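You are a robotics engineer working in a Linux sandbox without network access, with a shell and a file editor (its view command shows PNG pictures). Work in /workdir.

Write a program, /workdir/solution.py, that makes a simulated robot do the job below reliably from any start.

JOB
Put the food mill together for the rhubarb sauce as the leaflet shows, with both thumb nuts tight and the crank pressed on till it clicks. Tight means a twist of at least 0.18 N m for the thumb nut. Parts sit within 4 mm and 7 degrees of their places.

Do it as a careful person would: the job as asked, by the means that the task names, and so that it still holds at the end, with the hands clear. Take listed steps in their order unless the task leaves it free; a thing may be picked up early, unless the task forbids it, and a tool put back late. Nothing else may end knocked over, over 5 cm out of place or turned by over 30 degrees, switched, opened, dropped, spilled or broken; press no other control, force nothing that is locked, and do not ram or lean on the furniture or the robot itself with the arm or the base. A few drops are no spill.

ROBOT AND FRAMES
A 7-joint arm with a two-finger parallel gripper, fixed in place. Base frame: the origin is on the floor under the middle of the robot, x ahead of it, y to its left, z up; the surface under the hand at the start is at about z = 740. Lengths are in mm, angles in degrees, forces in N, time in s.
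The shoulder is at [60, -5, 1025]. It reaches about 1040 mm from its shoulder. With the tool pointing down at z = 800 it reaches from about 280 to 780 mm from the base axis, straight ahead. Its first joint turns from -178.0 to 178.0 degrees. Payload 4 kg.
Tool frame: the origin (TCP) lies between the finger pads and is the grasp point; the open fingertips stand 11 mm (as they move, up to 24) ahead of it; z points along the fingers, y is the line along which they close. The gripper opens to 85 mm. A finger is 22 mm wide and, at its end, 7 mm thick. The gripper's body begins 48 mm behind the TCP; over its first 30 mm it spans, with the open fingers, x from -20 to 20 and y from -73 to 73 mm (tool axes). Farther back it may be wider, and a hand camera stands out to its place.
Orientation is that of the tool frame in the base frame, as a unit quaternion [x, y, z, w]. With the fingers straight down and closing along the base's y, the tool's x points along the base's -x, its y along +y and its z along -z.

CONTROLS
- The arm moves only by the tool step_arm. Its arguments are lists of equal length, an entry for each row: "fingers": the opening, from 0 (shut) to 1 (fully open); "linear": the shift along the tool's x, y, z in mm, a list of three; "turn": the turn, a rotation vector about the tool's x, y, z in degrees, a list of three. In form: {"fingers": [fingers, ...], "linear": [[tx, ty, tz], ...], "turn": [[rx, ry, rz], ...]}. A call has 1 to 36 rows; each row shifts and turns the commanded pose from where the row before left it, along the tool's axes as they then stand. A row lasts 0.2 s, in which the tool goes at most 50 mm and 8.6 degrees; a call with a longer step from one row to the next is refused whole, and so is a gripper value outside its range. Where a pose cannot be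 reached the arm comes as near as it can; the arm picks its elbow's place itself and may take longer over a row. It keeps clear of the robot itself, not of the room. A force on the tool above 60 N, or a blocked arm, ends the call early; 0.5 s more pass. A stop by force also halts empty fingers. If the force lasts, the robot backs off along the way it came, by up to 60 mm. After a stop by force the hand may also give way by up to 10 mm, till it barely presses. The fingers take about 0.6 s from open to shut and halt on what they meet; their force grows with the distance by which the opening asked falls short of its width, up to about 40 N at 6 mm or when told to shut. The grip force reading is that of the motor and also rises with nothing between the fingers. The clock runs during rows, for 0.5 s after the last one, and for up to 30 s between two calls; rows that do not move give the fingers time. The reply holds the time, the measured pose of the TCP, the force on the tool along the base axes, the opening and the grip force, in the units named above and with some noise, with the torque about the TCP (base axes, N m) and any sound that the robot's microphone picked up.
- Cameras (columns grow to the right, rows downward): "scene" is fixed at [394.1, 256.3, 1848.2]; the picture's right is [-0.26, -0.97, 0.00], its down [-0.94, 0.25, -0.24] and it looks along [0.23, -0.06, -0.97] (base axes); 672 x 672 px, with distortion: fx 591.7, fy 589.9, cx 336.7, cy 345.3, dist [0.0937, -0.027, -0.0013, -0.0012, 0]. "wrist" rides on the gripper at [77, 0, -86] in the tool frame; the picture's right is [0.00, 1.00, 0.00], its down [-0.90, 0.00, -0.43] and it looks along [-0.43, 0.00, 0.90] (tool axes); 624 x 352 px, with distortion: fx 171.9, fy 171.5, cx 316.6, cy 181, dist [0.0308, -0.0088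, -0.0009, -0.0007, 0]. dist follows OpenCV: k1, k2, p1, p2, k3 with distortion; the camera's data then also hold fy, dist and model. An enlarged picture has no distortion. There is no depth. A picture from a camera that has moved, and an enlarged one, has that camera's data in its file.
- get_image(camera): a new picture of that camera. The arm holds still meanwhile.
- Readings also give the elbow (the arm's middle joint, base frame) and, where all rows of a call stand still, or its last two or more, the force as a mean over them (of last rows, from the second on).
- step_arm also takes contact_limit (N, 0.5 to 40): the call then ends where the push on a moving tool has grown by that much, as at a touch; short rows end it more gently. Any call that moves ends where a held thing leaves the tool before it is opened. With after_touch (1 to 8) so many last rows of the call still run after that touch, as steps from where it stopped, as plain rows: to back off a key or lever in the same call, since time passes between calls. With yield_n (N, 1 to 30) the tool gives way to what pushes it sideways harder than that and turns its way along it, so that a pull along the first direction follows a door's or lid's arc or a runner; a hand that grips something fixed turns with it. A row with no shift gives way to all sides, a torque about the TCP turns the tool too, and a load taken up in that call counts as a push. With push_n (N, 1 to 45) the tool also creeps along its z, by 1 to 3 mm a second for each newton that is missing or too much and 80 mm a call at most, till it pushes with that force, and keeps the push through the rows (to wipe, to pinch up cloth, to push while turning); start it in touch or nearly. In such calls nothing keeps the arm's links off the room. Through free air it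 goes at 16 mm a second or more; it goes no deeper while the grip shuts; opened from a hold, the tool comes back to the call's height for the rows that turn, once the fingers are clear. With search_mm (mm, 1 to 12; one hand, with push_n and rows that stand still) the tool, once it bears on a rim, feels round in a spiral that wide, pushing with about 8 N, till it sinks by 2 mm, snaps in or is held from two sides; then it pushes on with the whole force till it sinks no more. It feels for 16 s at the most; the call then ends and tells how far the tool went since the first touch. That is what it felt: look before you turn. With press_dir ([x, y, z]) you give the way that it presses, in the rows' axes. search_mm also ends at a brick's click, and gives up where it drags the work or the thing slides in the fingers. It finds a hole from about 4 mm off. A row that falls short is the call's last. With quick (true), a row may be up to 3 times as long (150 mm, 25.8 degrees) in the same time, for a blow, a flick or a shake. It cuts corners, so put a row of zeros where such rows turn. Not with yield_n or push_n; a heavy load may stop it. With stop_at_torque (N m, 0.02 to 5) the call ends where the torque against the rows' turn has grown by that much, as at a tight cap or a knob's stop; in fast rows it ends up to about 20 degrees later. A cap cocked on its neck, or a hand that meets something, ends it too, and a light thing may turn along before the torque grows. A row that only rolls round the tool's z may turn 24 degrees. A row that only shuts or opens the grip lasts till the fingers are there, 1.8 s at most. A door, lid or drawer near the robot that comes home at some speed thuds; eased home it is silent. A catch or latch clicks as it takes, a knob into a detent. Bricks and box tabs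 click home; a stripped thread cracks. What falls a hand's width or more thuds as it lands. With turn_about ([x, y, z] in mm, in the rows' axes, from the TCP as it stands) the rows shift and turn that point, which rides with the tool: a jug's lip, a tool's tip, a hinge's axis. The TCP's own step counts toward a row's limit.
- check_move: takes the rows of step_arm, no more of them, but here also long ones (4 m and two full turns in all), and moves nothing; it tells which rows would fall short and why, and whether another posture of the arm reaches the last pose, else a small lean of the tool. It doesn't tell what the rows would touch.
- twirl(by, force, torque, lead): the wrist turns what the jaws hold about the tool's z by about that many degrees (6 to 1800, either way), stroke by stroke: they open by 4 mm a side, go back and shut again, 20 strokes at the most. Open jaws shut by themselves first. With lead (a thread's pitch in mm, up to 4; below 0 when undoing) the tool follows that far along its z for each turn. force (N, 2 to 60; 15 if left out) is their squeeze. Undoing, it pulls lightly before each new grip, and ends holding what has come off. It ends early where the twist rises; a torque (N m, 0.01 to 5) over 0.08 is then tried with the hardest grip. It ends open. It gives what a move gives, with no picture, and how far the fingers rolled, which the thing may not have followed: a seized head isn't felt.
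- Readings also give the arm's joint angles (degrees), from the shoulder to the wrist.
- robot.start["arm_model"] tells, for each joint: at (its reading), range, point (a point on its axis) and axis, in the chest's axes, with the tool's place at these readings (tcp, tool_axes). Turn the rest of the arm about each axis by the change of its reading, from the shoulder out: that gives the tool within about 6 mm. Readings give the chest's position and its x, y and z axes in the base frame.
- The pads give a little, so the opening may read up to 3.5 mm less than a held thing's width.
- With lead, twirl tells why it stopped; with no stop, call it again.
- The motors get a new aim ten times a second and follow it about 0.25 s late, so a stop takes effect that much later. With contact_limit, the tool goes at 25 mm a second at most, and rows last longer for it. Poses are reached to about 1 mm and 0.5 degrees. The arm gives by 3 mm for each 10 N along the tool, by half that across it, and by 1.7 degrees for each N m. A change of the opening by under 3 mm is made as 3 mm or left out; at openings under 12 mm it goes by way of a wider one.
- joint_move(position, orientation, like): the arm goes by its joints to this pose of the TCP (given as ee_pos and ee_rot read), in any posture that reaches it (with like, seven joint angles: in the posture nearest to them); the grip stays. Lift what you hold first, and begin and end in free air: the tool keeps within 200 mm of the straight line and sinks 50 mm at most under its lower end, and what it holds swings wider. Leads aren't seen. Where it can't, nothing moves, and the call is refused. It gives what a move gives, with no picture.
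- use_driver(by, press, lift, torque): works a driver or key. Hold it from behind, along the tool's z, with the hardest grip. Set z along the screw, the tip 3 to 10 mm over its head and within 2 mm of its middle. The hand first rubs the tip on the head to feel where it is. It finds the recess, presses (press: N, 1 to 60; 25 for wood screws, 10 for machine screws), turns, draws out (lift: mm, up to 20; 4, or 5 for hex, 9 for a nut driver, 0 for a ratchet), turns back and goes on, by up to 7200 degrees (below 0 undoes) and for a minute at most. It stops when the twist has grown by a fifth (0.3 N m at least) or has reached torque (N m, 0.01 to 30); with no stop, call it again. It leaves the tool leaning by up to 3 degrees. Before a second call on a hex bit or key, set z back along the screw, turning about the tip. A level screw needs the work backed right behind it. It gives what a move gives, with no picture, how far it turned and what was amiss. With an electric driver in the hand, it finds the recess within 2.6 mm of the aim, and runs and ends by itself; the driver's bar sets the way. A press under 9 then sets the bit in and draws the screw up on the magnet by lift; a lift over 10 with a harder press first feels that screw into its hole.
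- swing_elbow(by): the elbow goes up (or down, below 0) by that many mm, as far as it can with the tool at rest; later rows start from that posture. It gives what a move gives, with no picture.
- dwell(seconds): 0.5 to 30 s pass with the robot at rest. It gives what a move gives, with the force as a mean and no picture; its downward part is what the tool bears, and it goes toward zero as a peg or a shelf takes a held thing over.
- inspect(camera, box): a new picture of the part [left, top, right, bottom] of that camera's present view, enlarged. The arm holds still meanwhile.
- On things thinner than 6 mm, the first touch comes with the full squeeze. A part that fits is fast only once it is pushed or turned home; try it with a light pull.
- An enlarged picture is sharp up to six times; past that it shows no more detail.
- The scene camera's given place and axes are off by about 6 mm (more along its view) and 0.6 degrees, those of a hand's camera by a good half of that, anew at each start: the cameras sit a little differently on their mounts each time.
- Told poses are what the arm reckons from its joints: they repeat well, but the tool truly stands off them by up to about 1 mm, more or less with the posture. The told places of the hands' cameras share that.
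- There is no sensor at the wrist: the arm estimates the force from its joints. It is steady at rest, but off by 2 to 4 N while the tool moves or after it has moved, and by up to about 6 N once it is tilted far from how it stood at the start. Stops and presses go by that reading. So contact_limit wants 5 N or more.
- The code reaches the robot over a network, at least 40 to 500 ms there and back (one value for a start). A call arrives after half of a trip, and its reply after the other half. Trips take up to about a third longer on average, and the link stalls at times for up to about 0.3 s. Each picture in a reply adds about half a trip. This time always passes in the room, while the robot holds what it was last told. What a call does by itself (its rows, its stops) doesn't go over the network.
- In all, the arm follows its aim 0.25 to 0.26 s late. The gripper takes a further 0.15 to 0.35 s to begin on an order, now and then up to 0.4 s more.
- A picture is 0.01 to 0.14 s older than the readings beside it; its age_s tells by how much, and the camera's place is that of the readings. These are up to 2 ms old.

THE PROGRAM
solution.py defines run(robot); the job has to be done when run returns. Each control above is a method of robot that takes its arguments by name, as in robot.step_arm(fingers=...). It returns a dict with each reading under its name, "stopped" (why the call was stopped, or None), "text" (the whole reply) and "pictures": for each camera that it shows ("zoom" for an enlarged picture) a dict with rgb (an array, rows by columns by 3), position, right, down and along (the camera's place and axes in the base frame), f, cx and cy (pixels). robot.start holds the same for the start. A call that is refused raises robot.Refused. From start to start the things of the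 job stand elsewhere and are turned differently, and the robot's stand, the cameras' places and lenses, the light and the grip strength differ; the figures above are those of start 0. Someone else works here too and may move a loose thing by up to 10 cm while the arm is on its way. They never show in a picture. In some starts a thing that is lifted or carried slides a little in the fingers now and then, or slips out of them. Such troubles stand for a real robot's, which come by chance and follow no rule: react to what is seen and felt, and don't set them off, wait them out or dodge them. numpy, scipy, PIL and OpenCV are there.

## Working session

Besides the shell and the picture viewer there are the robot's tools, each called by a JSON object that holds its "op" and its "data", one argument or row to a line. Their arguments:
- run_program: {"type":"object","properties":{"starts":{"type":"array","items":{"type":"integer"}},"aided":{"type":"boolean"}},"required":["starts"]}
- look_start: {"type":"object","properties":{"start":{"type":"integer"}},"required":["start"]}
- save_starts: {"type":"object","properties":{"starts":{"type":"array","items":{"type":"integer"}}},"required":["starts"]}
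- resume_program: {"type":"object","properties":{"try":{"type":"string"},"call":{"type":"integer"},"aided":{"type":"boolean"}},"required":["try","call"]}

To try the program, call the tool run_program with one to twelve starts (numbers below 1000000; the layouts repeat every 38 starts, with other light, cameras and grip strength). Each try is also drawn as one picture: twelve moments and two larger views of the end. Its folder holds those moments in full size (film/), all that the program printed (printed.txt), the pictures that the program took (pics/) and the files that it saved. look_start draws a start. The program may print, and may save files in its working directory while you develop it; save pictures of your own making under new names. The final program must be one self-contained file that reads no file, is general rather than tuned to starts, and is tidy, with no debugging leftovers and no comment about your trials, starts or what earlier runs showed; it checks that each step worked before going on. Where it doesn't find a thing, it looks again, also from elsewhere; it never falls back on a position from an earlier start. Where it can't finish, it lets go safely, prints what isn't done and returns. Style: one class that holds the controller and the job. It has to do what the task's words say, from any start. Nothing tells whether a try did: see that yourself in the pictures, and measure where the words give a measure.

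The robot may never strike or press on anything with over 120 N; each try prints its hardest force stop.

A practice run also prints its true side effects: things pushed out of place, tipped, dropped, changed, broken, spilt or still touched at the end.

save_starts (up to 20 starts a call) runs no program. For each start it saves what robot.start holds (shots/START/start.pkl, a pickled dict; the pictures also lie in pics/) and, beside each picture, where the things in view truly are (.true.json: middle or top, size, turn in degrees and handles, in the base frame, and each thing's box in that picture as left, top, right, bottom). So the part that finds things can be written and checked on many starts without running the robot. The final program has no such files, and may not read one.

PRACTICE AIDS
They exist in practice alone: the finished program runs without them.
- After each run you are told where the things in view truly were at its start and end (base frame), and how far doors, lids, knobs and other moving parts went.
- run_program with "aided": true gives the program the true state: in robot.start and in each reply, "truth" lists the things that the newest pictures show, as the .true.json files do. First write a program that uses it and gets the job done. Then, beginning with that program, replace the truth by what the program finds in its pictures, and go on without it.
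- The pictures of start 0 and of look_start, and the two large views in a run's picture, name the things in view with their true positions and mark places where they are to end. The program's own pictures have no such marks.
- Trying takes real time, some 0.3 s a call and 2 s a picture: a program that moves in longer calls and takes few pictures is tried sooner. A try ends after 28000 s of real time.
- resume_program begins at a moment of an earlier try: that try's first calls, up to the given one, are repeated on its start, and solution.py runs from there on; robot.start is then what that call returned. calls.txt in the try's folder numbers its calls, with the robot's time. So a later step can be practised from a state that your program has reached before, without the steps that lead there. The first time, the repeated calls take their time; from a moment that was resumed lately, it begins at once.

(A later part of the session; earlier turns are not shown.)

```bash
cd /workdir && cat src/a_head.py && cat src/g_mill.py | sed -n 1,420p
```

```text
"""Puts the food mill together.  Lengths are in mm, angles in degrees, poses are 4 x 4 matrices."""
import functools
import itertools
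from types import SimpleNamespace as Record

import cv2
import numpy as np
from numpy.lib.stride_tricks import sliding_window_view
from scipy.optimize import least_squares
from scipy.spatial import cKDTree
from scipy.spatial.transform import Rotation

X, Y, Z = np.eye(3)
TABLE, BOARD = 740.0, 748.0


# ---------------------------------------------------------------- poses

def unit(v):
    return v / np.maximum(np.linalg.norm(v, axis=-1, keepdims=True), 1e-12)


def norm(v):
    return float(np.linalg.norm(v))


def pose(at=(0, 0, 0), turn=(0, 0, 0)):
    """The pose with this origin and this rotation vector."""
    T = np.eye(4)
    T[:3, :3] = cv2.Rodrigues(np.radians(np.asarray(turn, float)))[0]
    T[:3, 3] = at
    return T


def spin(angle, axis=Z):
    return pose(turn=angle * axis)


def frame(at, y, z):
    """The pose with this z axis whose y axis is nearest to y."""
    z = unit(np.asarray(z, float))
    x = unit(np.cross(y, z))
    T = pose(at)
    T[:3, :3] = np.c_[x, np.cross(z, x), z]
    return T


def inv(T):
    out = np.eye(4)
    out[:3, :3] = T[:3, :3].T
    out[:3, 3] = -T[:3, 3] @ T[:3, :3]
    return out


def apply(T, points):
    return np.asarray(points, float) @ T[:3, :3].T + T[:3, 3]


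def shifted(T, by):
    out = T.copy()
    out[:3, 3] += by
    return out


def rotvec(T):
    return Rotation.from_matrix(T[:3, :3]).as_rotvec(degrees=True)


def angle_between(a, b):
    return float(np.degrees(np.arccos(np.clip(unit(a) @ unit(b), -1, 1))))


def tilt_of(T):
    return angle_between(T[:3, 2], Z)


def bearing(v):
    return float(np.degrees(np.arctan2(v[1], v[0])))


def heading(angle):
    a = np.radians(angle)
    return np.stack([np.cos(a), np.sin(a), 0 * a], -1)


def wrap(angle, period=360):
    return (angle + period / 2) % period - period / 2


def with_axis(T, axis):
    """T turned about its origin by the least angle that lays its z along axis."""
    out = pose(turn=unit(np.cross(T[:3, 2], axis)) * angle_between(T[:3, 2], axis)) @ T
    out[:3, 3] = T[:3, 3]
    return out


def levelled(T, z):
    """T stood upright at the height z."""
    return pose([*T[:2, 3], z], bearing(T[:3, 0]) * Z)


def between(A, B, s):
    T = A @ pose(turn=s * rotvec(inv(A) @ B))
    T[:3, 3] = A[:3, 3] + s * (B[:3, 3] - A[:3, 3])
    return T


# ---------------------------------------------------------------- the arm

SHOULDER = np.array([60.0, 0.0, 1025.0])
UPPER_ARM, FOREARM, HAND_LENGTH = 420.8, 314.4, 309.5
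FULL_REACH = 729.0


def tool_at(q):
    """The tool's pose at these joint angles, for an arm without sideways offsets."""
    return (pose(SHOULDER, q[0] * Z) @ spin(q[1], Y) @ pose(UPPER_ARM * Z, -q[2] * Z) @ spin(q[3], Y)
            @ pose(FOREARM * Z, -q[4] * Z) @ spin(q[5], Y) @ pose(HAND_LENGTH * Z, (180 - q[6]) * Z))


def wrist_of(T):
    return T[:3, 3] - HAND_LENGTH * T[:3, 2]


def posture(T):
    """Joint angles with the elbow up that reach T well inside the joints' ranges, or None."""
    span = wrist_of(T) - SHOULDER
    d = norm(span)
    if not 275 < d < FULL_REACH or norm(span[:2]) < 190:
        return None
    u = span / d
    side = unit(np.cross(Z, u))
    along = (UPPER_ARM ** 2 - FOREARM ** 2 + d * d) / (2 * d)
    for swivel in np.radians([0, 22, -22]):
        out = np.cos(swivel) * np.cross(u, side) + np.sin(swivel) * side
        upper = along * u + np.sqrt(UPPER_ARM ** 2 - along ** 2) * out
        sign = 1 if upper[:2] @ u[:2] > 0 else -1
        q1, q2 = bearing(sign * upper), sign * angle_between(upper, Z)
        A = spin(q1) @ spin(q2, Y)
        fore = (span - upper) @ A[:3, :3]
        q3, q4 = -bearing(fore), angle_between(fore, Z)
        A = inv(A @ spin(-q3) @ spin(q4, Y)) @ T
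        q5, q6 = -bearing(A[:3, 2]), tilt_of(A)
        q7 = wrap(180 - bearing((inv(spin(-q5) @ spin(q6, Y)) @ A)[:3, 0]))
        if abs(q5) < 140 and 16 < q6 < 112 and abs(q7) < 165:
            return np.array([q1, q2, q3, q4, q5, q6, q7])
    return None


# ---------------------------------------------------------------- the controller and the job

class FoodMill:
    """Finds the parts, plans holds and paths, and assembles the mill.  A step that goes wrong raises
    RuntimeError; it is then begun anew from what the cameras show."""

    def __init__(self, robot):
        self.robot, self.reply = robot, robot.start
        self.aim, self.asked_opening = self.tool, 85.0
        self.lenses = robot.start["pictures"]
        self.wrist_mount = inv(self.tool) @ self.camera_pose(self.lenses["wrist"])
        self.corrections = {"wrist": np.eye(4), "scene": np.eye(4)}
        self.things, self.refuted, self.shunned = [], [], []
        self.held, self.in_hand = None, None
        self.wall, self.clicked = -320.0, False

    # ------------------------------------------------------------ what stands where

    def fitted(self, kind):
        return [t for t in self.things if t.kind is kind and t.fitted]

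    def loose(self, kind):
        return [t for t in self.things if t.kind is kind and not t.fitted and t is not self.held]

    def doubtful(self):
        """The tall loose parts that were only faintly seen."""
        return [t for t in self.loose(LEG) + self.loose(PADDLE) if not t.sure]

    def fixtures(self):
        """Points of the holders, pegs and rests on the boards."""
        clouds = [apply(t.T, t.kind.shape.cloud) for t in self.loose(PARTS_BOARD) + self.loose(PAN_BOARD)]
        points = np.concatenate(clouds + [np.zeros((0, 3))])
        return points[points[:, 2] > BOARD + 2]

    def forget(self, *things):
        self.things = [t for t in self.things if all(t is not other for other in things)]

    def refute(self, thing):
        self.forget(thing)
        self.refuted.append(thing)

    @property
    def mill(self):
        """The part by which the whole mill is best seen."""
        return (self.fitted(BRIDGE) or self.fitted(PAN) or self.fitted(STAND))[0]

    def move_mill(self, D):
        for thing in self.things:
            if thing.fitted:
                thing.T = D @ thing.T

    def places(self, step):
        """The poses that the step's part may take; in a far mill the bridge must point somewhat at the robot."""
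        base = self.fitted(step.base)[0].T
        if step.base is not STAND:
            base = pose(base[:3, 3], rotvec(self.fitted(PAN)[0].T))
        poses, span = [base @ pose(step.at, yaw * Z) for yaw in step.yaws], (base[:3, 3] - SHOULDER) * [1, 1, 0]
        return [T for T in poses if step.kind is not PAN or norm(span) < 665 or abs(T[:3, 0] @ unit(span)) > 0.3]

    # ------------------------------------------------------------ moving

    @property
    def tool(self):
        return pose(self.reply["ee_pos"], Rotation.from_quat(self.reply["ee_rot"]).as_rotvec(degrees=True))

    @property
    def opening(self):
        return float(np.clip(self.reply["width"], 0, 85))

    def note(self, reply, aim):
        """Takes in the reply to a move that was to end at aim; tells why it stopped early, if it did."""
        self.reply = reply
        self.clicked |= any(sound in str(reply.get("heard")) for sound in ("snap", "click"))
        self.aim = self.tool if reply["stopped"] or aim is None else aim
        return reply["stopped"]

    def follow(self, poses, **options):
        """One row for each pose."""
        pivot = pose(options.get("turn_about", (0, 0, 0)))
        for first in range(0, len(poses), 36):
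            chunk = poses[first:first + 36]
            steps = [inv(A @ pivot) @ B @ pivot for A, B in zip([self.aim] + chunk, chunk)]
            stopped = self.note(self.robot.step_arm(
                fingers=[self.asked_opening / 85] * len(steps), linear=[D[:3, 3].round(4).tolist() for D in steps],
                turn=[rotvec(D).round(4).tolist() for D in steps], **options), chunk[-1])
            if stopped:
                return stopped
        return None

    def glide(self, goal, speed=100.0, **options):
        """Goes straight to the goal at speed mm a second."""
        D = inv(self.aim) @ goal
        n = int(max(norm(D[:3, 3]) / (0.2 * speed), norm(rotvec(D)) / 8)) + 1
        return self.follow([between(self.aim, goal, (i + 1) / n) for i in range(n)], **options)

    def set_fingers(self, opening):
        self.asked_opening = float(opening)
        self.follow([self.aim] * 2)

    def obstacles(self, without=None):
        """Points all over the things; a doubtful one is given a wide berth."""
        clouds = [apply(t.T, t.kind.shape.cloud) for t in self.things if t is not without and t is not self.held]
        clouds += [WIDE_BERTH + apply(t.T, t.kind.middle) * [1, 1, 0] for t in self.doubtful()]
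        points = np.concatenate(clouds + [np.zeros((1, 3))])
        return Record(points=np.asfortranarray(points, np.float32), tree=cKDTree(points))

    def load(self):
        return apply(self.in_hand, self.held.kind.shape.cloud[::3]) if self.held else None

    def clearance(self, T, opening, obstacles, load=None):
        """The least gap, up to 35, between the room and the hand at T with the points load in it."""
        gripper = hand(round(opening))
        corners = np.r_[apply(T, np.r_[gripper.cloud, CAMERA_BOX.cloud]), [wrist_of(T) - 70 * Y]]
        A = inv(T).astype(np.float32)
        x, y, z = points = A[:3, :3] @ obstacles.points.T + A[:3, 3:]
        near = points[:, (np.abs(x - 20) < 115) & (np.abs(y) < 110) & (np.abs(z + 130) < 190)].T
        gap = min(35, *corners.min(0)[1:] - [self.wall, TABLE], box_gap(np.r_[gripper.boxes, CAMERA_BOX.boxes], near))
        if load is not None:
            points = apply(T, load)
            gap = min(gap, points[:, 2].min() - TABLE, *obstacles.tree.query(points, distance_upper_bound=35)[0])
        return gap

    def raised(self, T, level):
        """T lifted to the level, away from a near wall, and drawn in toward the shoulder as far as that takes."""
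        lift = max(level - T[2, 3], 0)
        room = min(T[1, 3] - 30, wrist_of(T)[1]) - self.wall
        T = shifted(T, [0, np.clip(110 - room, 0, max(lift - 24, 0) / 2), lift])
        for _ in range(40):
            span = wrist_of(T) - SHOULDER
            if posture(T) is not None or norm(span[:2]) < 300:
                break
            T = shifted(T, -8 * unit(span * [1, 1, 0]))
        return T

    def route(self, goal):
        """Poses that lead to the goal through free air when the joints go evenly from one to the next."""
        obstacles, load = self.obstacles(), self.load()
        ends = [(T[:3, 3], self.clearance(T, self.opening, obstacles, load)) for T in (self.tool, goal)]

        def free(A, qa, B, qb):
            offset = A[:3, 3] - tool_at(qa)[:3, 3]
            for s in spread(max(np.abs(qb - qa).max() * 3, norm(B[:3, 3] - A[:3, 3])), 14):
                T = shifted(tool_at(qa + s * (qb - qa)), (1 - s) * offset)
                need = min(margin, *[gap - 3 + margin / 200 * norm(T[:3, 3] - at) for at, gap in ends])
                if self.clearance(T, self.opening, obstacles, load) < need:
                    return False
            return True

        def ladder(T, q):
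            rungs = [self.raised(T, level) for level in range(840, 1200, 50) if level > T[2, 3] + 15]
            rungs.append(self.raised(pose([520, 60, 1100], rotvec(T)), 1110))
            return [(T, q)] + [(P, up) for P in rungs if (up := posture(P)) is not None and free(T, q, P, up)]

        start, end = (self.tool, np.array(self.reply["joint angles"])), (goal, posture(goal))
        if end[1] is None:
            raise RuntimeError("the hand cannot reach there")
        for margin in (25 if self.held else 33, 15, 8):
            if free(*start, *end):
                return [goal]
            pairs = itertools.product(ladder(*start), ladder(*end))
            for a, b in sorted(pairs, key=lambda pair: sum((T[2, 3] - TABLE) ** 2 for T, _ in pair)):
                if free(*a, *b):
                    return [T for T, _ in (a, b) if T is not start[0] and T is not goal] + [goal]
        raise RuntimeError("no free way for the hand")

    def swing(self, T, q):
        """Goes by the joints to the pose T in the posture q, in halves where the way bends much or is refused.
        A part is carried slowly, row by row."""
        now = np.array(self.reply["joint angles"])
        A, half, B = (tool_at(now + s * (q - now)) for s in (0, 0.5, 1))
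        if norm((half - (A + B) / 2)[:3, 3]) > 40 or self.held and np.abs(q - now).max() > 90:
            self.swing(half, (now + q) / 2)
            return self.swing(T, q)
        rows = int(max(norm((B - A)[:3, 3]) / 16, np.abs(q - now).sum() / 8))
        if self.held and rows > 1:
            errors = inv(A) @ self.aim, inv(B) @ T
            poses = [tool_at(now + s * (q - now)) @ between(*errors, s) for s in np.linspace(0, 1, rows + 2)[1:]]
            if stopped := self.follow(poses):
                raise RuntimeError(stopped)
        try:
            stopped = self.note(self.robot.joint_move(
                position=T[:3, 3].tolist(), orientation=Rotation.from_matrix(T[:3, :3]).as_quat().tolist(),
                like=q.tolist()), T)
        except self.robot.Refused:
            stopped = self.glide(T, contact_limit=15)
        left = np.abs(q - self.reply["joint angles"]).max()
        if stopped or norm(T[:3, 3] - self.tool[:3, 3]) > 10 or left > max(40, 0.8 * np.abs(q - now).max()):
            raise RuntimeError(stopped or "the arm did not get there")

    def travel(self, goal):
        for T in self.route(goal):
            self.swing(T, posture(T))
        self.note(self.robot.dwell(seconds=0.5), self.aim)

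    def rise(self):
        """Takes the hand straight up till it and its load are in free air."""
        obstacles, load = self.obstacles(), self.load()
        poses = []
        for height in range(8, 130, 8):
            poses.append(self.raised(self.aim, self.aim[2, 3] + height) if height > 16 else shifted(self.aim, height * Z))
            if height > 30 and self.clearance(poses[-1], self.opening, obstacles, load) > 16:
                break
        if stopped := self.follow(poses):
            raise RuntimeError(stopped)

    def park(self):
        """Takes the arm out of the scene camera's way: to the left, and further back than that camera."""
        high = self.raised(self.tool, 1000)
        if self.tool[2, 3] < 980 and posture(high) is not None:
            self.travel(high)
        side = np.clip(bearing(self.eye("scene")[:3, 3] - SHOULDER) + 25, 95, 140)
        self.travel(pose(SHOULDER + 340 * heading(side) + 35 * Z, side * Z) @ spin(180, X))

    # ------------------------------------------------------------ looking

    @staticmethod
    def camera_pose(picture):
        return frame(picture["position"], picture["down"], picture["along"])

    def eye(self, camera, tool=None):
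        told = (self.camera_pose(self.lenses[camera]) if camera == "scene"
                else (self.tool if tool is None else tool) @ self.wrist_mount)
        return told @ self.corrections[camera]

    def enlarge(self, camera, low, high):
        picture = self.robot.inspect(camera=camera, box=[int(v) for v in (*low, *high)])["pictures"]["zoom"]
        return Record(rgb=picture["rgb"], T=self.camera_pose(picture) @ self.corrections[camera], f=picture["f"],
                      centre=np.array([picture["cx"], picture["cy"]]), camera=camera, fields={},
                      doubt=0.25 if camera == "wrist" else 1.5, others=[(hand(round(self.opening)), self.tool)])

    def zoom(self, camera, points, margin):
        """An enlarged view of the points with a margin round them."""
        lens = self.lenses[camera]
        local = apply(inv(self.eye(camera)), np.reshape(points, (-1, 3)))
        flat = np.clip(local / np.maximum(local[:, 2:], 20), -2, 2) * [1, 1, 0] + Z
        matrix = np.array([[lens["f"], 0, lens["cx"]], [0, lens.get("fy", lens["f"]), lens["cy"]], Z])
        pixels = cv2.projectPoints(flat, 0 * Z, 0 * Z, matrix, np.array(lens.get("dist", [0] * 5), float))[0][:, 0]
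        pad, size = margin * lens["f"] / max(local[:, 2].mean(), 20), lens["rgb"].shape[1::-1]
        low, high = np.clip(pixels.min(0) - pad, 0, size), np.clip(pixels.max(0) + pad, 0, size)
        if (high - low).min() < 8:
            raise RuntimeError(f"the {camera} camera cannot see there")
        return self.enlarge(camera, low, high)

    def tiles(self, camera):
        """Enlarged views that together cover what the camera sees of the work area."""
        lens = self.lenses[camera]
        size = np.array(lens["rgb"].shape[1::-1])
        whole = Record(T=self.eye(camera), f=lens["f"], centre=np.array([lens["cx"], lens["cy"]]))
        for cell in itertools.product(range(4), repeat=2):
            low, high = (np.clip(np.add(cell, k) * size / 4 + 4 * k - 2, 0, size) for k in (0, 1))
            ground = on_level(whole, list(itertools.product(*zip(low, high))), BOARD)
            if (ground.max(0) > WORK_AREA[0] - 1).all() and (ground.min(0) < WORK_AREA[1] + 1).all():
                yield self.enlarge(camera, low, high)

    def find(self, kind, count, tiles, plan):
        """The likeliest things of this kind in the pictures, leaving out those that a close look has refuted."""
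        found = [thing for thing in candidates(kind, tiles, plan, count, self.loose(PAN_BOARD))
                 if all(t.kind is not kind or mismatch(kind, t.T, thing.T)[0] > 15 for t in self.refuted)]
        return sorted(found, key=lambda thing: -thing.merit)[:count]

    def find_setting(self, tiles, plan):
        """Finds the leaflet, the two boards, the wall beside them, and the stand."""
        for leaflet in self.find(LEAFLET, 1, tiles, plan):
            self.forget(*self.loose(LEAFLET))
            self.things.append(leaflet)
            strike_out(plan, apply(leaflet.T, LEAFLET.shape.cloud), 14)
        boards = sorted(self.find(PARTS_BOARD, 2, tiles, plan), key=lambda t: t.T[1, 3])
        if len(boards) == 2 and boards[1].T[1, 3] - boards[0].T[1, 3] > 400:
            self.forget(*self.loose(PARTS_BOARD), *self.loose(PAN_BOARD))
            for thing, kind in zip(boards, (PARTS_BOARD, PAN_BOARD)):
                thing.kind, thing.T = kind, fit(kind, levelled(thing.T, TABLE), thing.views,
                                                (20, 20, 0.01, 0.001, 0.001, 2), (25, 15, 10, 5, 3, 2, 1.2))[0]
            self.things += boards
            self.wall = boards[0].T[1, 3] - 300
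        for seen in self.find(STAND, 1, tiles, plan):
            if not self.fitted(STAND):
                seen.fitted = True
                self.things.append(seen)
            old = self.fitted(STAND)[0].T
            new = pose([*seen.T[:2, 3], old[2, 3]], rotvec(old)) @ spin(wrap(rotvec(inv(old) @ seen.T)[2], 120))
            if seen.sure and max(mismatch(STAND, new, old)) > 4:
                self.move_mill(new @ inv(old))

    def survey(self, camera="scene", only=None):
        """Looks over the table for all the things that are not yet in the mill, or for one kind only."""
        if camera == "scene":
            self.park()
        tiles = list(self.tiles(camera))
        plan = plan_view(tiles)
        if only is None:
            self.find_setting(tiles, plan)
        ground = on_level(plan, np.argwhere(plan.open[::5, ::5])[:, ::-1] * 5, BOARD)
        covered = hidden(hand(round(self.opening)), *(apply(inv(self.tool), p) for p in (ground, plan.T[:3, 3])))
        for parts_board in self.loose(PARTS_BOARD):
            covered |= (np.abs(ground - parts_board.T[:3, 3] - TABLE_MIDDLE) > TABLE_REACH).any(1)
        strike_out(plan, ground[covered], 4)
        for thing in self.things:
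            if thing.fitted or thing.kind is LEAFLET or only and thing.kind is not only and thing.kind.radius < 150:
                strike_out(plan, apply(thing.T, thing.kind.shape.cloud), 14 if thing.kind is LEAFLET else 5)
        for kind, count in INVENTORY:
            old = self.loose(kind)
            count += len(old) - sum(t.kind is kind for t in self.things)
            if kind is NUT:
                strike_out(plan, self.fixtures(), 3)
            if count and (only or kind) is kind:
                found = self.find(kind, count, tiles, plan)
                found += [t for t in old if all(mismatch(kind, t.T, new.T)[0] > 35 for new in found)]
                self.forget(*old)
                for thing in found[:count]:
                    self.things.append(thing)
                    strike_out(plan, apply(thing.T, kind.shape.cloud), 4)

    def sightings(self, kind):
        """The likeliest loose part of this kind, again and again: as it is known, as the scene camera shows it,
        then as the hand's camera shows it from all over the table."""
        yield from self.loose(kind)[:1]
        for _ in range(2):
            self.survey()
            if not self.loose(kind):
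                break
            yield self.loose(kind)[0]
        for x, y in ((430, -100), (600, -100), (600, 330), (430, 420)):
            self.travel(pose([x, y, 1060], -12 * Y) @ spin(180, X))
            self.survey("wrist", kind)
            yield from self.loose(kind)[:1]
        self.refuted = []
        raise RuntimeError(f"the {kind.name} is nowhere to be seen")

    def screens(self, part, eye, tool):
        """The things that may stand between the eye and the part, with their poses."""
        middle, out = apply(part.T, part.kind.middle), []
        for thing in self.things:
            T = tool @ self.in_hand if thing is self.held else thing.T
            aside = norm(np.cross(apply(T, thing.kind.middle) - middle, unit(eye - middle)))
            if thing is not part and thing.kind.radius < 150 and aside < thing.kind.radius + part.kind.radius:
                out.append((thing.kind.shape, T))
        return out

    def view_of(self, part, camera="wrist", margin=12):
        least = (45 if camera == "scene" else 30) - part.kind.radius
        view = self.zoom(camera, apply(part.T, part.kind.shape.cloud[::5]), max(margin, least))
        view.others += self.screens(part, view.T[:3, 3], self.tool)
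        return view

    def outlook(self, part):
        """A pose of the hand that shows much of the part, from another side than its views so far."""
        kind, obstacles, load = part.kind, self.obstacles(), self.load()
        middle = apply(part.T, kind.middle)
        base = pose(middle, bearing(middle - SHOULDER) * Z)
        ahead, options = 85 + 0.9 * kind.radius + (2 * self.held.kind.radius if self.held else 0), []
        for lean, roll, aside in itertools.product((0, 15, 30, 45), range(-135, 136, 45), (-0.4, 0, 0.4)):
            T = base @ spin(-lean, Y) @ spin(roll) @ spin(180, X) @ pose([-45 - 50 * bool(self.held), aside * ahead, -ahead])
            q = posture(T)
            if q is not None:
                sight = self.eye("wrist", T)[:3, 3] - middle
                apart = min([angle_between(sight, v.T[:3, 3] - middle) for v in part.views], default=35)
                options.append((0.5 * lean + np.abs(q - self.reply["joint angles"]).max() / 8 + 3 * max(32 - apart, 0)
                                + abs(angle_between(sight, Z) - 20), T))
        best = (np.inf, None)
        for cost, T in sorted(options, key=lambda option: option[0]):
            if cost < best[0] and self.clearance(T, self.opening, obstacles, load) > 20:
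                eye = self.eye("wrist", T)[:3, 3]
                seen = len(contours(kind.shape, part.T, eye, self.screens(part, eye, T))[0])
                cost += 100 * (1 - seen / len(contours(kind.shape, part.T, eye)[0]))
                best = min(best, (cost, T), key=lambda option: option[0])
        if best[1] is None:
            raise RuntimeError(f"no place from which to look at the {kind.name}")
        return best[1]

    def look_at(self, *parts, anew=False):
        """Takes two views of each of the parts, which stand close together, with the hand's camera;
        with anew, from other sides than the last time."""
        for part in parts:
            part.views = part.views if anew else []
        for _ in range(2):
            self.travel(self.outlook(parts[0]))
            for part in parts:
                part.views.append(self.view_of(part))
        for part in parts:
            part.views = part.views[-2:]

    def measure(self, part, search=False, level=False):
        """The part's pose in its views, or None if it is not there.  With search, every way in which it
        may lie is tried; with level, it is known to stand upright at its old height."""
        kind, middle = part.kind, apply(part.T, part.kind.middle)
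        slack = (10, 10, 1 if kind is STAND else 0.02, 0.02, 0.02, 10) if level else (10,) * 6

        def best_of(guesses):
            return best_fit(fit(kind, levelled(T, part.T[2, 3]) if level else T, part.views, slack, reaches)
                            for T in guesses for reaches in ((6, 5, 4, 3, 2, 1.2, 0.8), (2, 1.5, 1, 0.8)))

        T, share = best_of([part.T])
        for turns, enough in ((rest_turns, 0.75 if kind.radius > 20 else 1), (all_turns, kind.proof * (not part.fitted))):
            if search and share < enough:
                T, share = best_of([T] + [guess for view in part.views
                                          for guess, _ in recognise(kind, view, middle, turns(kind), 14)])
        if tilt_of(T) < (7 if kind.radius < 20 else 1.5):
            T = with_axis(T @ pose(kind.middle), Z) @ pose(-kind.middle)
        return T if share > kind.proof and apply(T, kind.shape.cloud)[:, 2].min() > TABLE - 6 else None

    def verify(self, part):
        """Measures a loose part from close by; tells whether it is there, and forgets it if it is not."""
        self.look_at(part)
        T = self.measure(part, search=True)
        if T is None:
            self.refute(part)
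            return False
        self.forget(part)
        part.T, part.sure = T, True
        self.things.append(part)
        return True

    def locate(self, kind):
        """A loose part of this kind, measured from close by, as are the doubtful things round it."""
        part = next(filter(self.verify, self.sightings(kind)))
        for other in self.doubtful():
            if norm((other.T - part.T)[:2, 3]) < kind.radius + 130:
                self.verify(other)
```

```bash
cd /workdir && cat src/g_mill.py | sed -n 420,920p
```

```text
                self.verify(other)
        return part

    def locate_mill(self):
        """Measures where the mill stands, and the paddle in it, which has some play."""
        for _ in range(3):
            if self.fitted(STAND):
                mill = self.mill
                self.look_at(mill, *self.fitted(PADDLE))
                T = self.measure(mill, search=True, level=True)
                if T is not None:
                    turn = wrap(rotvec(inv(mill.T) @ T)[2], mill.kind.period)
                    self.move_mill(with_axis(pose(T[:3, 3], rotvec(mill.T)), Z) @ spin(turn) @ inv(mill.T))
                    for paddle in self.fitted(PADDLE):
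                        if (T := self.measure(paddle, level=True)) is not None:
                            paddle.T = T
                    return
            self.survey()
        raise RuntimeError("the mill is not to be seen on its stand")

    def calibrate_cameras(self):
        """Works out how the cameras sit on their mounts, with the sieve's holes as the target."""
        self.survey()
        disc = next(self.sightings(DISC))
        view, obstacles = self.view_of(disc, "scene"), self.obstacles()
        views = [(view, sight_disc(view, apply(disc.T, DISC.middle), 10)[0])]
        for roll, lean, at in ((135, 0, (20, 0, 200)), (70, 30, (40, 0, 130)), (45, 0, (20, 30, 100)),
                               (-45, 0, (20, 0, 90)), (-70, 30, (40, 0, 130)), (-135, 0, (20, -50, 160))):
            middle = apply(disc.T, DISC.middle)
            poses = [pose(middle, bearing(middle - SHOULDER) * Z) @ spin(-lean - more, Y) @ spin(roll) @ spin(180, X)
                     @ pose(-back * Z - at) for back in (0, 40) for more in (0, -10, 10, 20, 30)]
            poses = [T for T in poses if posture(T) is not None and self.clearance(T, self.opening, obstacles) > 30]
            if poses:
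                self.travel(poses[0])
                leeway = 70 if len(views) == 1 else 25
                view = self.view_of(disc, margin=leeway)
                T, share = sight_disc(view, middle, leeway)
                if len(views) == 1:
                    if share < 0.6:
                        self.refute(disc)
                        raise RuntimeError("the sieve disc is not where it seems to be")
                    offset = (T - disc.T)[:3, 3] * [1, 1, 0]
                    for thing in self.things:
                        thing.T = shifted(thing.T, offset)
                    obstacles = self.obstacles()
                views.append((view, T))
        corrections = calibrate(views, disc.T)
        if corrections is None:
            raise RuntimeError("the views of the sieve disc do not agree")
        self.park()
        self.corrections, self.things = corrections, []

    def check_mill(self):
        """Looks from where the hand is whether the mill still stands where it stood, and follows the bridge,
        which creeps a little on the legs after a nut was tightened."""
        mill, view = self.mill, self.view_of(self.mill)
        view.doubt = 0.01
        T, share = best_fit(fit(mill.kind, mill.T, [view], (5, 5, 1, 0.001, 0.001, 3), reaches)
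                            for reaches in ((5, 3, 2, 1.2, 0.8), (1.5, 1, 0.8)))
        T = levelled(T, mill.T[2, 3])
        unmoved = share > 0.4 and max(mismatch(mill.kind, T, mill.T)) < 2.5
        if unmoved and share > 0.55 and mill.kind is BRIDGE:
            self.move_mill(T @ inv(mill.T))
        return unmoved

    def holding(self):
        return self.opening > max(self.held.grip.width - 7, 1.0)

    def see_hold(self):
        """Makes sure that the part is in the fingers, and measures how it sits there; tells whether it could."""
        part, kind = self.held, self.held.kind
        if not self.holding():
            raise RuntimeError(f"the {kind.name} is not in the fingers")
        part.T = self.tool @ self.in_hand
        view, pads, small = self.view_of(part), self.tool @ pose(14 * Z), kind.radius < 20
        view.doubt = 0.01
        if kind is BOWL or kind is PAN:
            slack = (0.1, 1, 2, 4, 6, 3)
        else:
            slack = (0.03, 0.05, 2, 0.2, 0.3 if small else 6, 1)
        starts = [shifted(pads @ spin(swing, Y) @ inv(pads) @ part.T, -slide * Z)
                  for slide in range(0, 9 if small else 17, 4) for swing in ([0] if small else [0, -8, 8])]
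        fits = [fit(kind, T, [view], slack, (3, 2, 1.2, 0.8, 0.5), part.T, pads) for T in starts]
        T, share = max(fits, key=lambda pair: pair[1] + 0.02 * (pair is fits[0]))
        if share > 0.45:
            part.T, self.in_hand = T, inv(self.tool) @ T
        return share > 0.45

    # ------------------------------------------------------------ taking and setting down

    def ease(self, T, opening, retreat, obstacles, gap=0.8, roll=0):
        """The cost of working with the hand at T, rolling on by roll and leaving by retreat; inf where it cannot.
        A hand that is to roll needs a well bent wrist."""
        poses = [shifted(T, s * retreat) for s in (0, 0.25, 0.5, 1)]
        postures = [posture(P) for P in poses]
        if any(q is None for q in postures) or np.ptp(postures, axis=0).max() > 40 or postures[0][6] - roll < -165:
            return np.inf
        room = np.inf
        for P in poses:
            if (room := min(room, self.clearance(P, opening, obstacles))) < gap:
                return np.inf
        stretch = max(norm(wrist_of(P) - SHOULDER) for P in poses)
        failures = sum(norm((T - P)[:3, 3]) < 20 and norm(rotvec(inv(P) @ T)) < 28 for P in self.shunned)
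        return (lean_cost(T) + max(stretch - 705, 0) + 4 * max(3 - room, 0) + max(abs(postures[0][6]) - 110, 0) / 5
                + max((45 if roll else 30) - postures[0][5], 0) + 60 * failures)

    def best_goal(self, goals, G, width, rise, obstacles, twists=(0,)):
        """The (cost, index) of the goal at which a part in the hold G is most easily set down and twisted."""
        best = (np.inf, None)
        for i, goal in enumerate(goals):
            cost = lean_cost(goal @ G)
            for twist in twists:
                if cost < best[0] - 1:
                    cost = max(cost, self.ease(goal @ spin(-twist) @ G, width + 12, rise * Z, obstacles,
                                               roll=1.3 * max(twists) - 1.25 * twist))
            if cost < best[0] - 1:
                best = (cost, i)
        return best

    def plan_hold(self, part, grips, goals, rise, twists=(0,)):
        """The easiest grip that takes the part from where it lies to one of the goals, or None."""
        kind, obstacles, placings = part.kind, self.obstacles(part), {}
        options = [(g.cost + lean_cost(T @ g.G) + lean_cost(goals[0] @ g.G), T, g)
                   for T in like_poses(kind, part.T) for g in grips]
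        best, ground = (np.inf, None, None), apply(part.T, kind.shape.cloud)[:, 2].min()
        for least, T, g in sorted(options, key=lambda option: option[0]):
            T, gripper = T @ g.G, hand(round(g.width + 6))
            if least >= best[0] - 1:
                break
            if (tilt_of(T) < 95 or apply(T, gripper.cloud)[:, 2].min() < ground - 1
                    or box_gap(gripper.boxes, apply(inv(g.G), kind.shape.cloud)) < 1.2):
                continue
            cost = g.cost + self.ease(T, g.width + 13, -45 * T[:3, 2], obstacles, 1.2)
            if cost < best[0]:
                G = g.G if kind.period else spin(-bearing(g.G[:3, 1])) @ g.G
                key = tuple(G.round(1).ravel())
                if key not in placings:
                    placings[key] = self.best_goal(goals, G, g.width, rise, obstacles, twists)[0]
                if cost + placings[key] < best[0]:
                    best = (cost + placings[key], T @ inv(G), Record(**vars(g) | {"G": G}))
        if best[2]:
            part.T = best[1]
        return best[2]

    def reach_for(self, kind, T):
        """Brings the open fingers round a part; a pose at which they meet something is shunned from then on."""
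        if self.glide(T, 25, contact_limit=9):
            self.shunned.append(T)
            self.glide(self.aim @ pose(-12 * Z), 25)
            raise RuntimeError(f"the hand met something on its way to the {kind.name}")

    def take(self, part, grip):
        """Grips and lifts the part.  A nut that was caught by the tips of its lobes would roll in the fingers,
        so it is taken again a little further round."""
        kind = part.kind
        self.set_fingers(grip.width + 13)
        self.travel(part.T @ grip.G @ pose(-45 * Z))
        view = self.view_of(part)
        view.doubt = 0.01
        T, share = fit(kind, part.T, [view], (1, 1, 0.03, 0.01, 0.01, 0.01), (2, 1.2, 0.8))
        if share < kind.proof - 0.1:
            raise RuntimeError(f"the {kind.name} is no longer where it was")
        part.T, obstacles = T, self.obstacles(part)
        others = [T @ spin(yaw) for yaw in (22, -11, 11, -22) if kind is NUT and tilt_of(T) <= ASKEW]
        for T in [T] + [P for P in others if self.ease(P @ grip.G, grip.width + 13, 30 * Z, obstacles) < np.inf]:
            if self.asked_opening == 0:
                self.set_fingers(grip.width + 13)
            self.reach_for(kind, T @ grip.G)
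            in_hand = inv(self.tool) @ T
            in_hand[1, 3] -= (in_hand @ grip.G)[1, 3]
            self.set_fingers(0)
            if self.opening < ACROSS_FLATS:
                break
        self.held, self.in_hand, part.grip, part.tries = part, in_hand, grip, 0
        low = self.aim
        self.rise()
        if not self.see_hold():
            self.glide(low, 10, contact_limit=7)
            self.let_go()
            raise RuntimeError(f"the {kind.name} slid in the fingers as it was lifted")

    def release(self):
        part = self.held
        if not part.fitted:
            part.T = self.tool @ self.in_hand
        self.set_fingers(part.grip.width + 12)
        self.held = None

    def let_go(self):
        kind = self.held.kind
        self.release()
        if kind is BOWL or kind is PAN:
            self.glide(self.aim @ pose(-45 * Z), 60)
        else:
            self.rise()

    def free_spots(self, part):
        """Points on the boards that are well away from edges and other things."""
        points = self.obstacles(part).points
        clutter = cKDTree(points[points[:, 2] > BOARD + 2, :2])
        grid = [[x, y, 8] for x in range(-100, 101, 25) for y in range(-80, 81, 20)]
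        spots = np.reshape([apply(t.T, grid) for t in self.loose(PARTS_BOARD) + self.loose(PAN_BOARD)], (-1, 3))
        room = clutter.query(spots[:, :2])[0]
        cost = (np.abs(np.linalg.norm((spots - SHOULDER)[:, :2], axis=1) - 540) / 4 - np.minimum(room, 110)
                + np.linalg.norm(spots - part.T[:3, 3], axis=1) / 20)
        chosen = []
        for i in np.argsort(cost):
            if room[i] > part.kind.radius + 15 and all(norm(spots[i] - other) > 90 for other in chosen):
                chosen.append(spots[i])
        return chosen[:3]

    def rests(self, part):
        """Lists of poses in which the part can be left on a board: upright, on its side with its top to the robot,
        or tilted as it is."""
        kind, spots = part.kind, self.free_spots(part)
        if not spots:
            raise RuntimeError(f"no room to set the {kind.name} down")
        upright = [(spot, spin(yaw)) for spot in spots for yaw in range(0, 360, 20)]
        lying = [[(spot, spin(bearing(spot - SHOULDER) + yaw) @ side)
                  for spot in spots for yaw in (-15, -45, 15, -75) for side in sides] for sides in side_turns(kind)]
        as_it_is = [(spot, turn @ pose(turn=rotvec(part.T))) for spot, turn in upright if tilt_of(part.T) > 20]
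        return [[resting(kind, *pair) for pair in pairs] for pairs in (upright, *lying, as_it_is) if pairs]

    def set_down(self):
        """Leaves the held part on a board; by feel alone if it cannot be seen how it sits in the fingers."""
        part = self.held
        for goals in self.rests(part):
            index = self.best_goal(goals, part.grip.G, part.grip.width, 40, self.obstacles())[1]
            if index is not None:
                self.travel(shifted(goals[index], 35 * Z) @ inv(self.in_hand))
                for height, speed in ((5, 25), (-0.6, 6)) if self.see_hold() else ((0, 10),):
                    if self.glide(shifted(goals[index], height * Z) @ inv(self.in_hand), speed, contact_limit=7):
                        break
                return self.let_go()
        raise RuntimeError(f"no way to set the {part.kind.name} down")

    def pick(self, step):
        """Gets the step's part into a hold that suits its place.  Where there is no such hold, or where
        a nut lies askew, the part is first set down anew."""
        kind = step.kind
        for handling in range(5):
            part = self.locate(kind)
            grip = self.plan_hold(part, fitting_grips(kind), self.places(step), step.clear + 20, twists_of(kind))
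            if not grip or kind is NUT and tilt_of(part.T) > ASKEW and handling < 2:
                rests = self.rests(part)[:1] if grip else self.rests(part)
                grips = (self.plan_hold(part, righting_grips(kind), goals, 40) for goals in rests)
                if righting := next(filter(None, grips), None):
                    self.take(part, righting)
                    self.set_down()
                    continue
            if not grip:
                break
            return self.take(part, grip)
        raise RuntimeError(f"no way to take hold of the {kind.name}")

    # ------------------------------------------------------------ the job

    def feel_in(self, seat, entry):
        """Lowers the hand to the seat, trying a little aside where the held part meets a rim;
        tells whether the part went in."""
        def gap():
            return (self.tool - seat)[2, 3]

        enough = np.clip(entry / 2, 2.5, 5)
        self.glide(shifted(seat, -2 * Z), 6, contact_limit=7)
        for aside in [0 * X] + [r * heading(a) for r in (1.2, 2.4) for a in (0, 180, 60, 240, 120, 300)]:
            if not enough < gap() < entry + 5 or not self.holding():
                break
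            self.follow([shifted(seat, (gap() + 1.5) * Z), shifted(seat, (gap() + 2) * Z + aside)])
            self.glide(shifted(seat, aside - 2 * Z), 6, contact_limit=8)
        return gap() <= enough and self.holding()

    def catch_stud(self, seat):
        """Lowers the held nut in small circles, so that it finds the stud before its push can tip the pan;
        tells whether it bears on the stud, without having rolled aside in the fingers."""
        middle, in_hand, heights, pushes = self.aim, self.in_hand, [np.inf] * 2, []
        while (self.tool - middle)[2, 3] < 2:
            heights.append((self.tool - seat)[2, 3])
            pushes.append(self.reply["contact_force"][2])
            if heights[-1] < -3.5:
                return False
            if heights[-3] - heights[-1] < 0.45 and pushes[-1] - min(pushes) > 3.5:
                break
            self.follow([shifted(middle, heading(a) - 0.7 * a / 360 * Z) for a in range(40, 361, 40)])
            middle = shifted(middle, -0.7 * Z)
        self.follow([middle] * 2)
        return self.see_hold() and norm((self.tool @ (self.in_hand - in_hand))[:2, 3]) < 2.5

    def insert(self, step):
        """Brings the held part over its place and lowers it in; a nut goes as far as the tip of its stud."""
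        kind, grip = step.kind, self.held.grip
        index = self.best_goal(self.places(step), grip.G, grip.width, step.clear + 18, self.obstacles(), twists_of(kind))[1]
        if index is None:
            self.set_down()
            raise RuntimeError(f"this hold on the {kind.name} no longer suits its place")

        def over(height):
            return self.places(step)[index] @ pose(height * Z) @ inv(self.in_hand)

        self.travel(over(step.clear + 18))
        if not self.check_mill():
            self.locate_mill()
            self.travel(over(step.clear + 18))
        if not self.see_hold():
            self.set_down()
            raise RuntimeError(f"the {kind.name} slid in the fingers on its way")
        self.glide(over(step.clear + 12), 25)
        self.clicked = False
        blocked = self.glide(over(step.entry + 4), 20, contact_limit=8)
        if blocked or not (self.catch_stud(over(0)) if kind is NUT else self.feel_in(over(0), step.entry)):
            self.shunned.append(over(0))
            raise RuntimeError(f"the {kind.name} did not go in")
        self.held.T, self.held.fitted = self.places(step)[index], True

    def twist(self, axis, angle):
        """Turns the hand clockwise about the upright through the point axis, following the thread;
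        gives the angle that it came to."""
        start, turns = self.aim, np.linspace(0, angle, int(abs(angle) / 8.4) + 2)[1:]
        self.follow([pose(axis - THREAD_PITCH * a / 360 * Z, -a * Z) @ pose(-axis) @ start for a in turns],
                    turn_about=apply(inv(start), axis).round(3).tolist())
        return -rotvec(self.aim @ inv(start))[2]

    def start_thread(self, nut):
        """Gives the held nut its first twist, and leaves it on the stud."""
        axis = (self.aim @ self.in_hand)[:3, 3]
        nut.turned = self.twist(axis, max(twists_of(NUT)))
        self.release()
        self.twist(axis, -nut.turned)
        self.rise()

    def stroke(self, nut, start, angle):
        """One turn of a nut and back.  Gives the twist that it took: the fall in torque as the fingers open."""
        def torque():
            lever = np.cross(axis - self.reply["ee_pos"], self.reply["contact_force"]) / 1000
            return self.reply["ft_torque"][2] - lever[2]

        axis = nut.T[:3, 3]
        if norm((self.tool - start)[:2, 3]) > 0.9 or not np.allclose(self.aim, start, atol=0.01):
            self.swing(start, posture(start))
        self.set_fingers(21 if angle > 45 else 0)
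        if self.opening < 22.6 and self.reply["gripper_force"] < 5 or self.opening < 18:
            raise RuntimeError("the thumb nut is not between the fingers")
        angle = self.twist(axis, angle)
        nut.turned += angle
        loaded = torque()
        self.set_fingers(37)
        taken = loaded - torque()
        self.twist(axis, -angle)
        return taken

    def plan_strokes(self, nut):
        """The pose from which the hand turns the nut, and how far it can turn from there."""
        obstacles, goals = self.obstacles(nut), [nut.T @ spin(yaw) for yaw in range(0, 360, 15)]
        for sweep in (120, 90, 60):
            plans = [(*self.best_goal(goals, g.G, 25, 30, obstacles, range(0, sweep + 1, 30)), g)
                     for g in stem_grips(10 * Z, 25, (5, 2), 40, [0])]
            _, index, grip = min(plans, key=lambda plan: plan[0] + plan[2].cost)
            if index is not None:
                return goals[index] @ grip.G, sweep
        raise RuntimeError("no way to turn the thumb nut")

    def tighten(self, nut, level):
        """Runs the nut down to the level in long strokes, then goes on in short ones till it takes the full twist."""
        nut.T = pose([*nut.T[:2, 3], level])
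        start, sweep = self.plan_strokes(nut)
        self.set_fingers(37)
        self.travel(shifted(start, 30 * Z))
        self.reach_for(NUT, start)
        taken, hard = 0, 0
        for _ in range(THREAD_TURNS * 360 // sweep + 30):
            left = THREAD_TURNS * 360 - nut.turned
            taken = self.stroke(nut, start, min(14 + 4 * hard, 40) if taken > SEATED else np.clip(left, 30, sweep))
            hard += taken > SEATED and left < sweep
            if taken > TIGHT - 0.01 * np.clip(hard - 3, 0, 6):
                return self.rise()
        raise RuntimeError("the thumb nut does not come tight")

    def press(self, crank):
        """Presses on the middle of the crank's hub with the shut fingers, harder and harder, till it clicks."""
        obstacles = self.obstacles()
        poses = [crank.T @ g.G @ pose(9 * np.sign(g.pitch) * X) for g in stem_grips(18 * Z, 0, [0], 20, range(0, 360, 30))]
        cost, T = min(((self.ease(shifted(T, 4 * Z), 0, 26 * Z, obstacles), T) for T in poses), key=lambda pair: pair[0])
        if cost == np.inf:
            raise RuntimeError("no way to press on the crank")
        self.set_fingers(0)
        self.travel(shifted(T, 30 * Z))
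        self.glide(shifted(T, 3 * Z), 25, contact_limit=8)
        while not self.clicked and self.reply["contact_force"][2] < 48 and self.tool[2, 3] > T[2, 3] - 12:
            if self.glide(shifted(self.aim, (T - self.tool)[:3, 3] * [0.7, 0.7, 0] - 2 * Z), 15):
                break
        self.rise()
        if not self.clicked:
            raise RuntimeError("the crank did not click")

    def confirm(self, part):
        """Looks whether the part sits in its place; before it counts as amiss, the mill is measured anew."""
        kind, sunk = part.kind, THREAD_PITCH * min(part.turned / 360, THREAD_TURNS)
        for anew in (False, True):
            if anew:
                self.locate_mill()
            place = min(self.places(part.step), key=lambda T: norm(rotvec(inv(T) @ part.T)))
            part.T = place = shifted(place, -sunk * Z)
            self.look_at(part, anew=anew)
            if (T := self.measure(part)) is None and (T := self.measure(part, search=True)) is None:
                part.fitted = False
                continue
            distance, angle = mismatch(kind, T, place)
            if kind is NUT:
                distance = norm((T - place)[:2, 3]) - 2
            part.fitted = distance < 3.8 and angle < (6.5 if kind.radius > 20 else 20)
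            part.T = place if part.fitted and kind is BRIDGE else T
            if part.fitted:
                return
        if T is None:
            self.forget(part)
        raise RuntimeError(f"the {kind.name} does not sit in its place")

    def screw_down(self, nut):
        level = self.places(nut.step)[0][2, 3] - THREAD_PITCH * THREAD_TURNS - 0.5
        self.tighten(nut, level)
        self.confirm(nut)
        if nut.T[2, 3] > level + 2:
            nut.turned = 360 * (THREAD_TURNS - (nut.T[2, 3] - level - 1) / THREAD_PITCH)
            raise RuntimeError("the thumb nut is not down on the bridge")

    def do_step(self, step):
        kind = step.kind
        if self.held and self.held.tries > 1:
            self.set_down()
        self.locate_mill()
        part = next((t for t in self.fitted(kind) if t.step is step), None)
        if not part:
            if not self.held:
                self.pick(step)
            part = self.held
            part.step, part.tries, part.turned = step, part.tries + 1, 0
            self.insert(step)
            if kind is NUT:
                self.start_thread(part)
            else:
                self.let_go()
        if kind is CRANK and self.clicked:
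            return
        self.confirm(part)
        if kind is NUT:
            self.screw_down(part)
        if kind is CRANK:
            self.press(part)

    def recover(self):
        """Frees the hand after something went wrong, and looks where things are if a part was lost."""
        if self.held and self.held.fitted:
            self.release()
        lost = self.held and not self.holding()
        if lost:
            self.forget(self.held)
            self.held = None
        if not self.held and self.asked_opening < self.opening - 1:
            self.set_fingers(min(self.opening + 12, 85))
        self.rise()
        if lost:
            self.survey()

    def persist(self, action, *arguments):
        """Tries the action a few times; tells whether it came off."""
        for attempt in range(6):
            try:
                if attempt:
                    self.recover()
                action(*arguments)
                return True
            except (RuntimeError, self.robot.Refused) as trouble:
                print(f"Setback: {trouble}")
        return False

    def withdraw(self):
        if self.held:
            self.set_down()
        self.park()

    def assemble(self):
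        to_do = list(STEPS)
        if all(self.persist(action) for action in (self.calibrate_cameras, self.survey, self.locate_mill)):
            while to_do and self.persist(self.do_step, to_do[0]):
                to_do.pop(0)
        if to_do:
            self.persist(self.recover)
        self.persist(self.withdraw)
        print("Not done: " + ", ".join(s.kind.name for s in to_do) if to_do else "The food mill is put together.")


def run(robot):
    FoodMill(robot).assemble()
```

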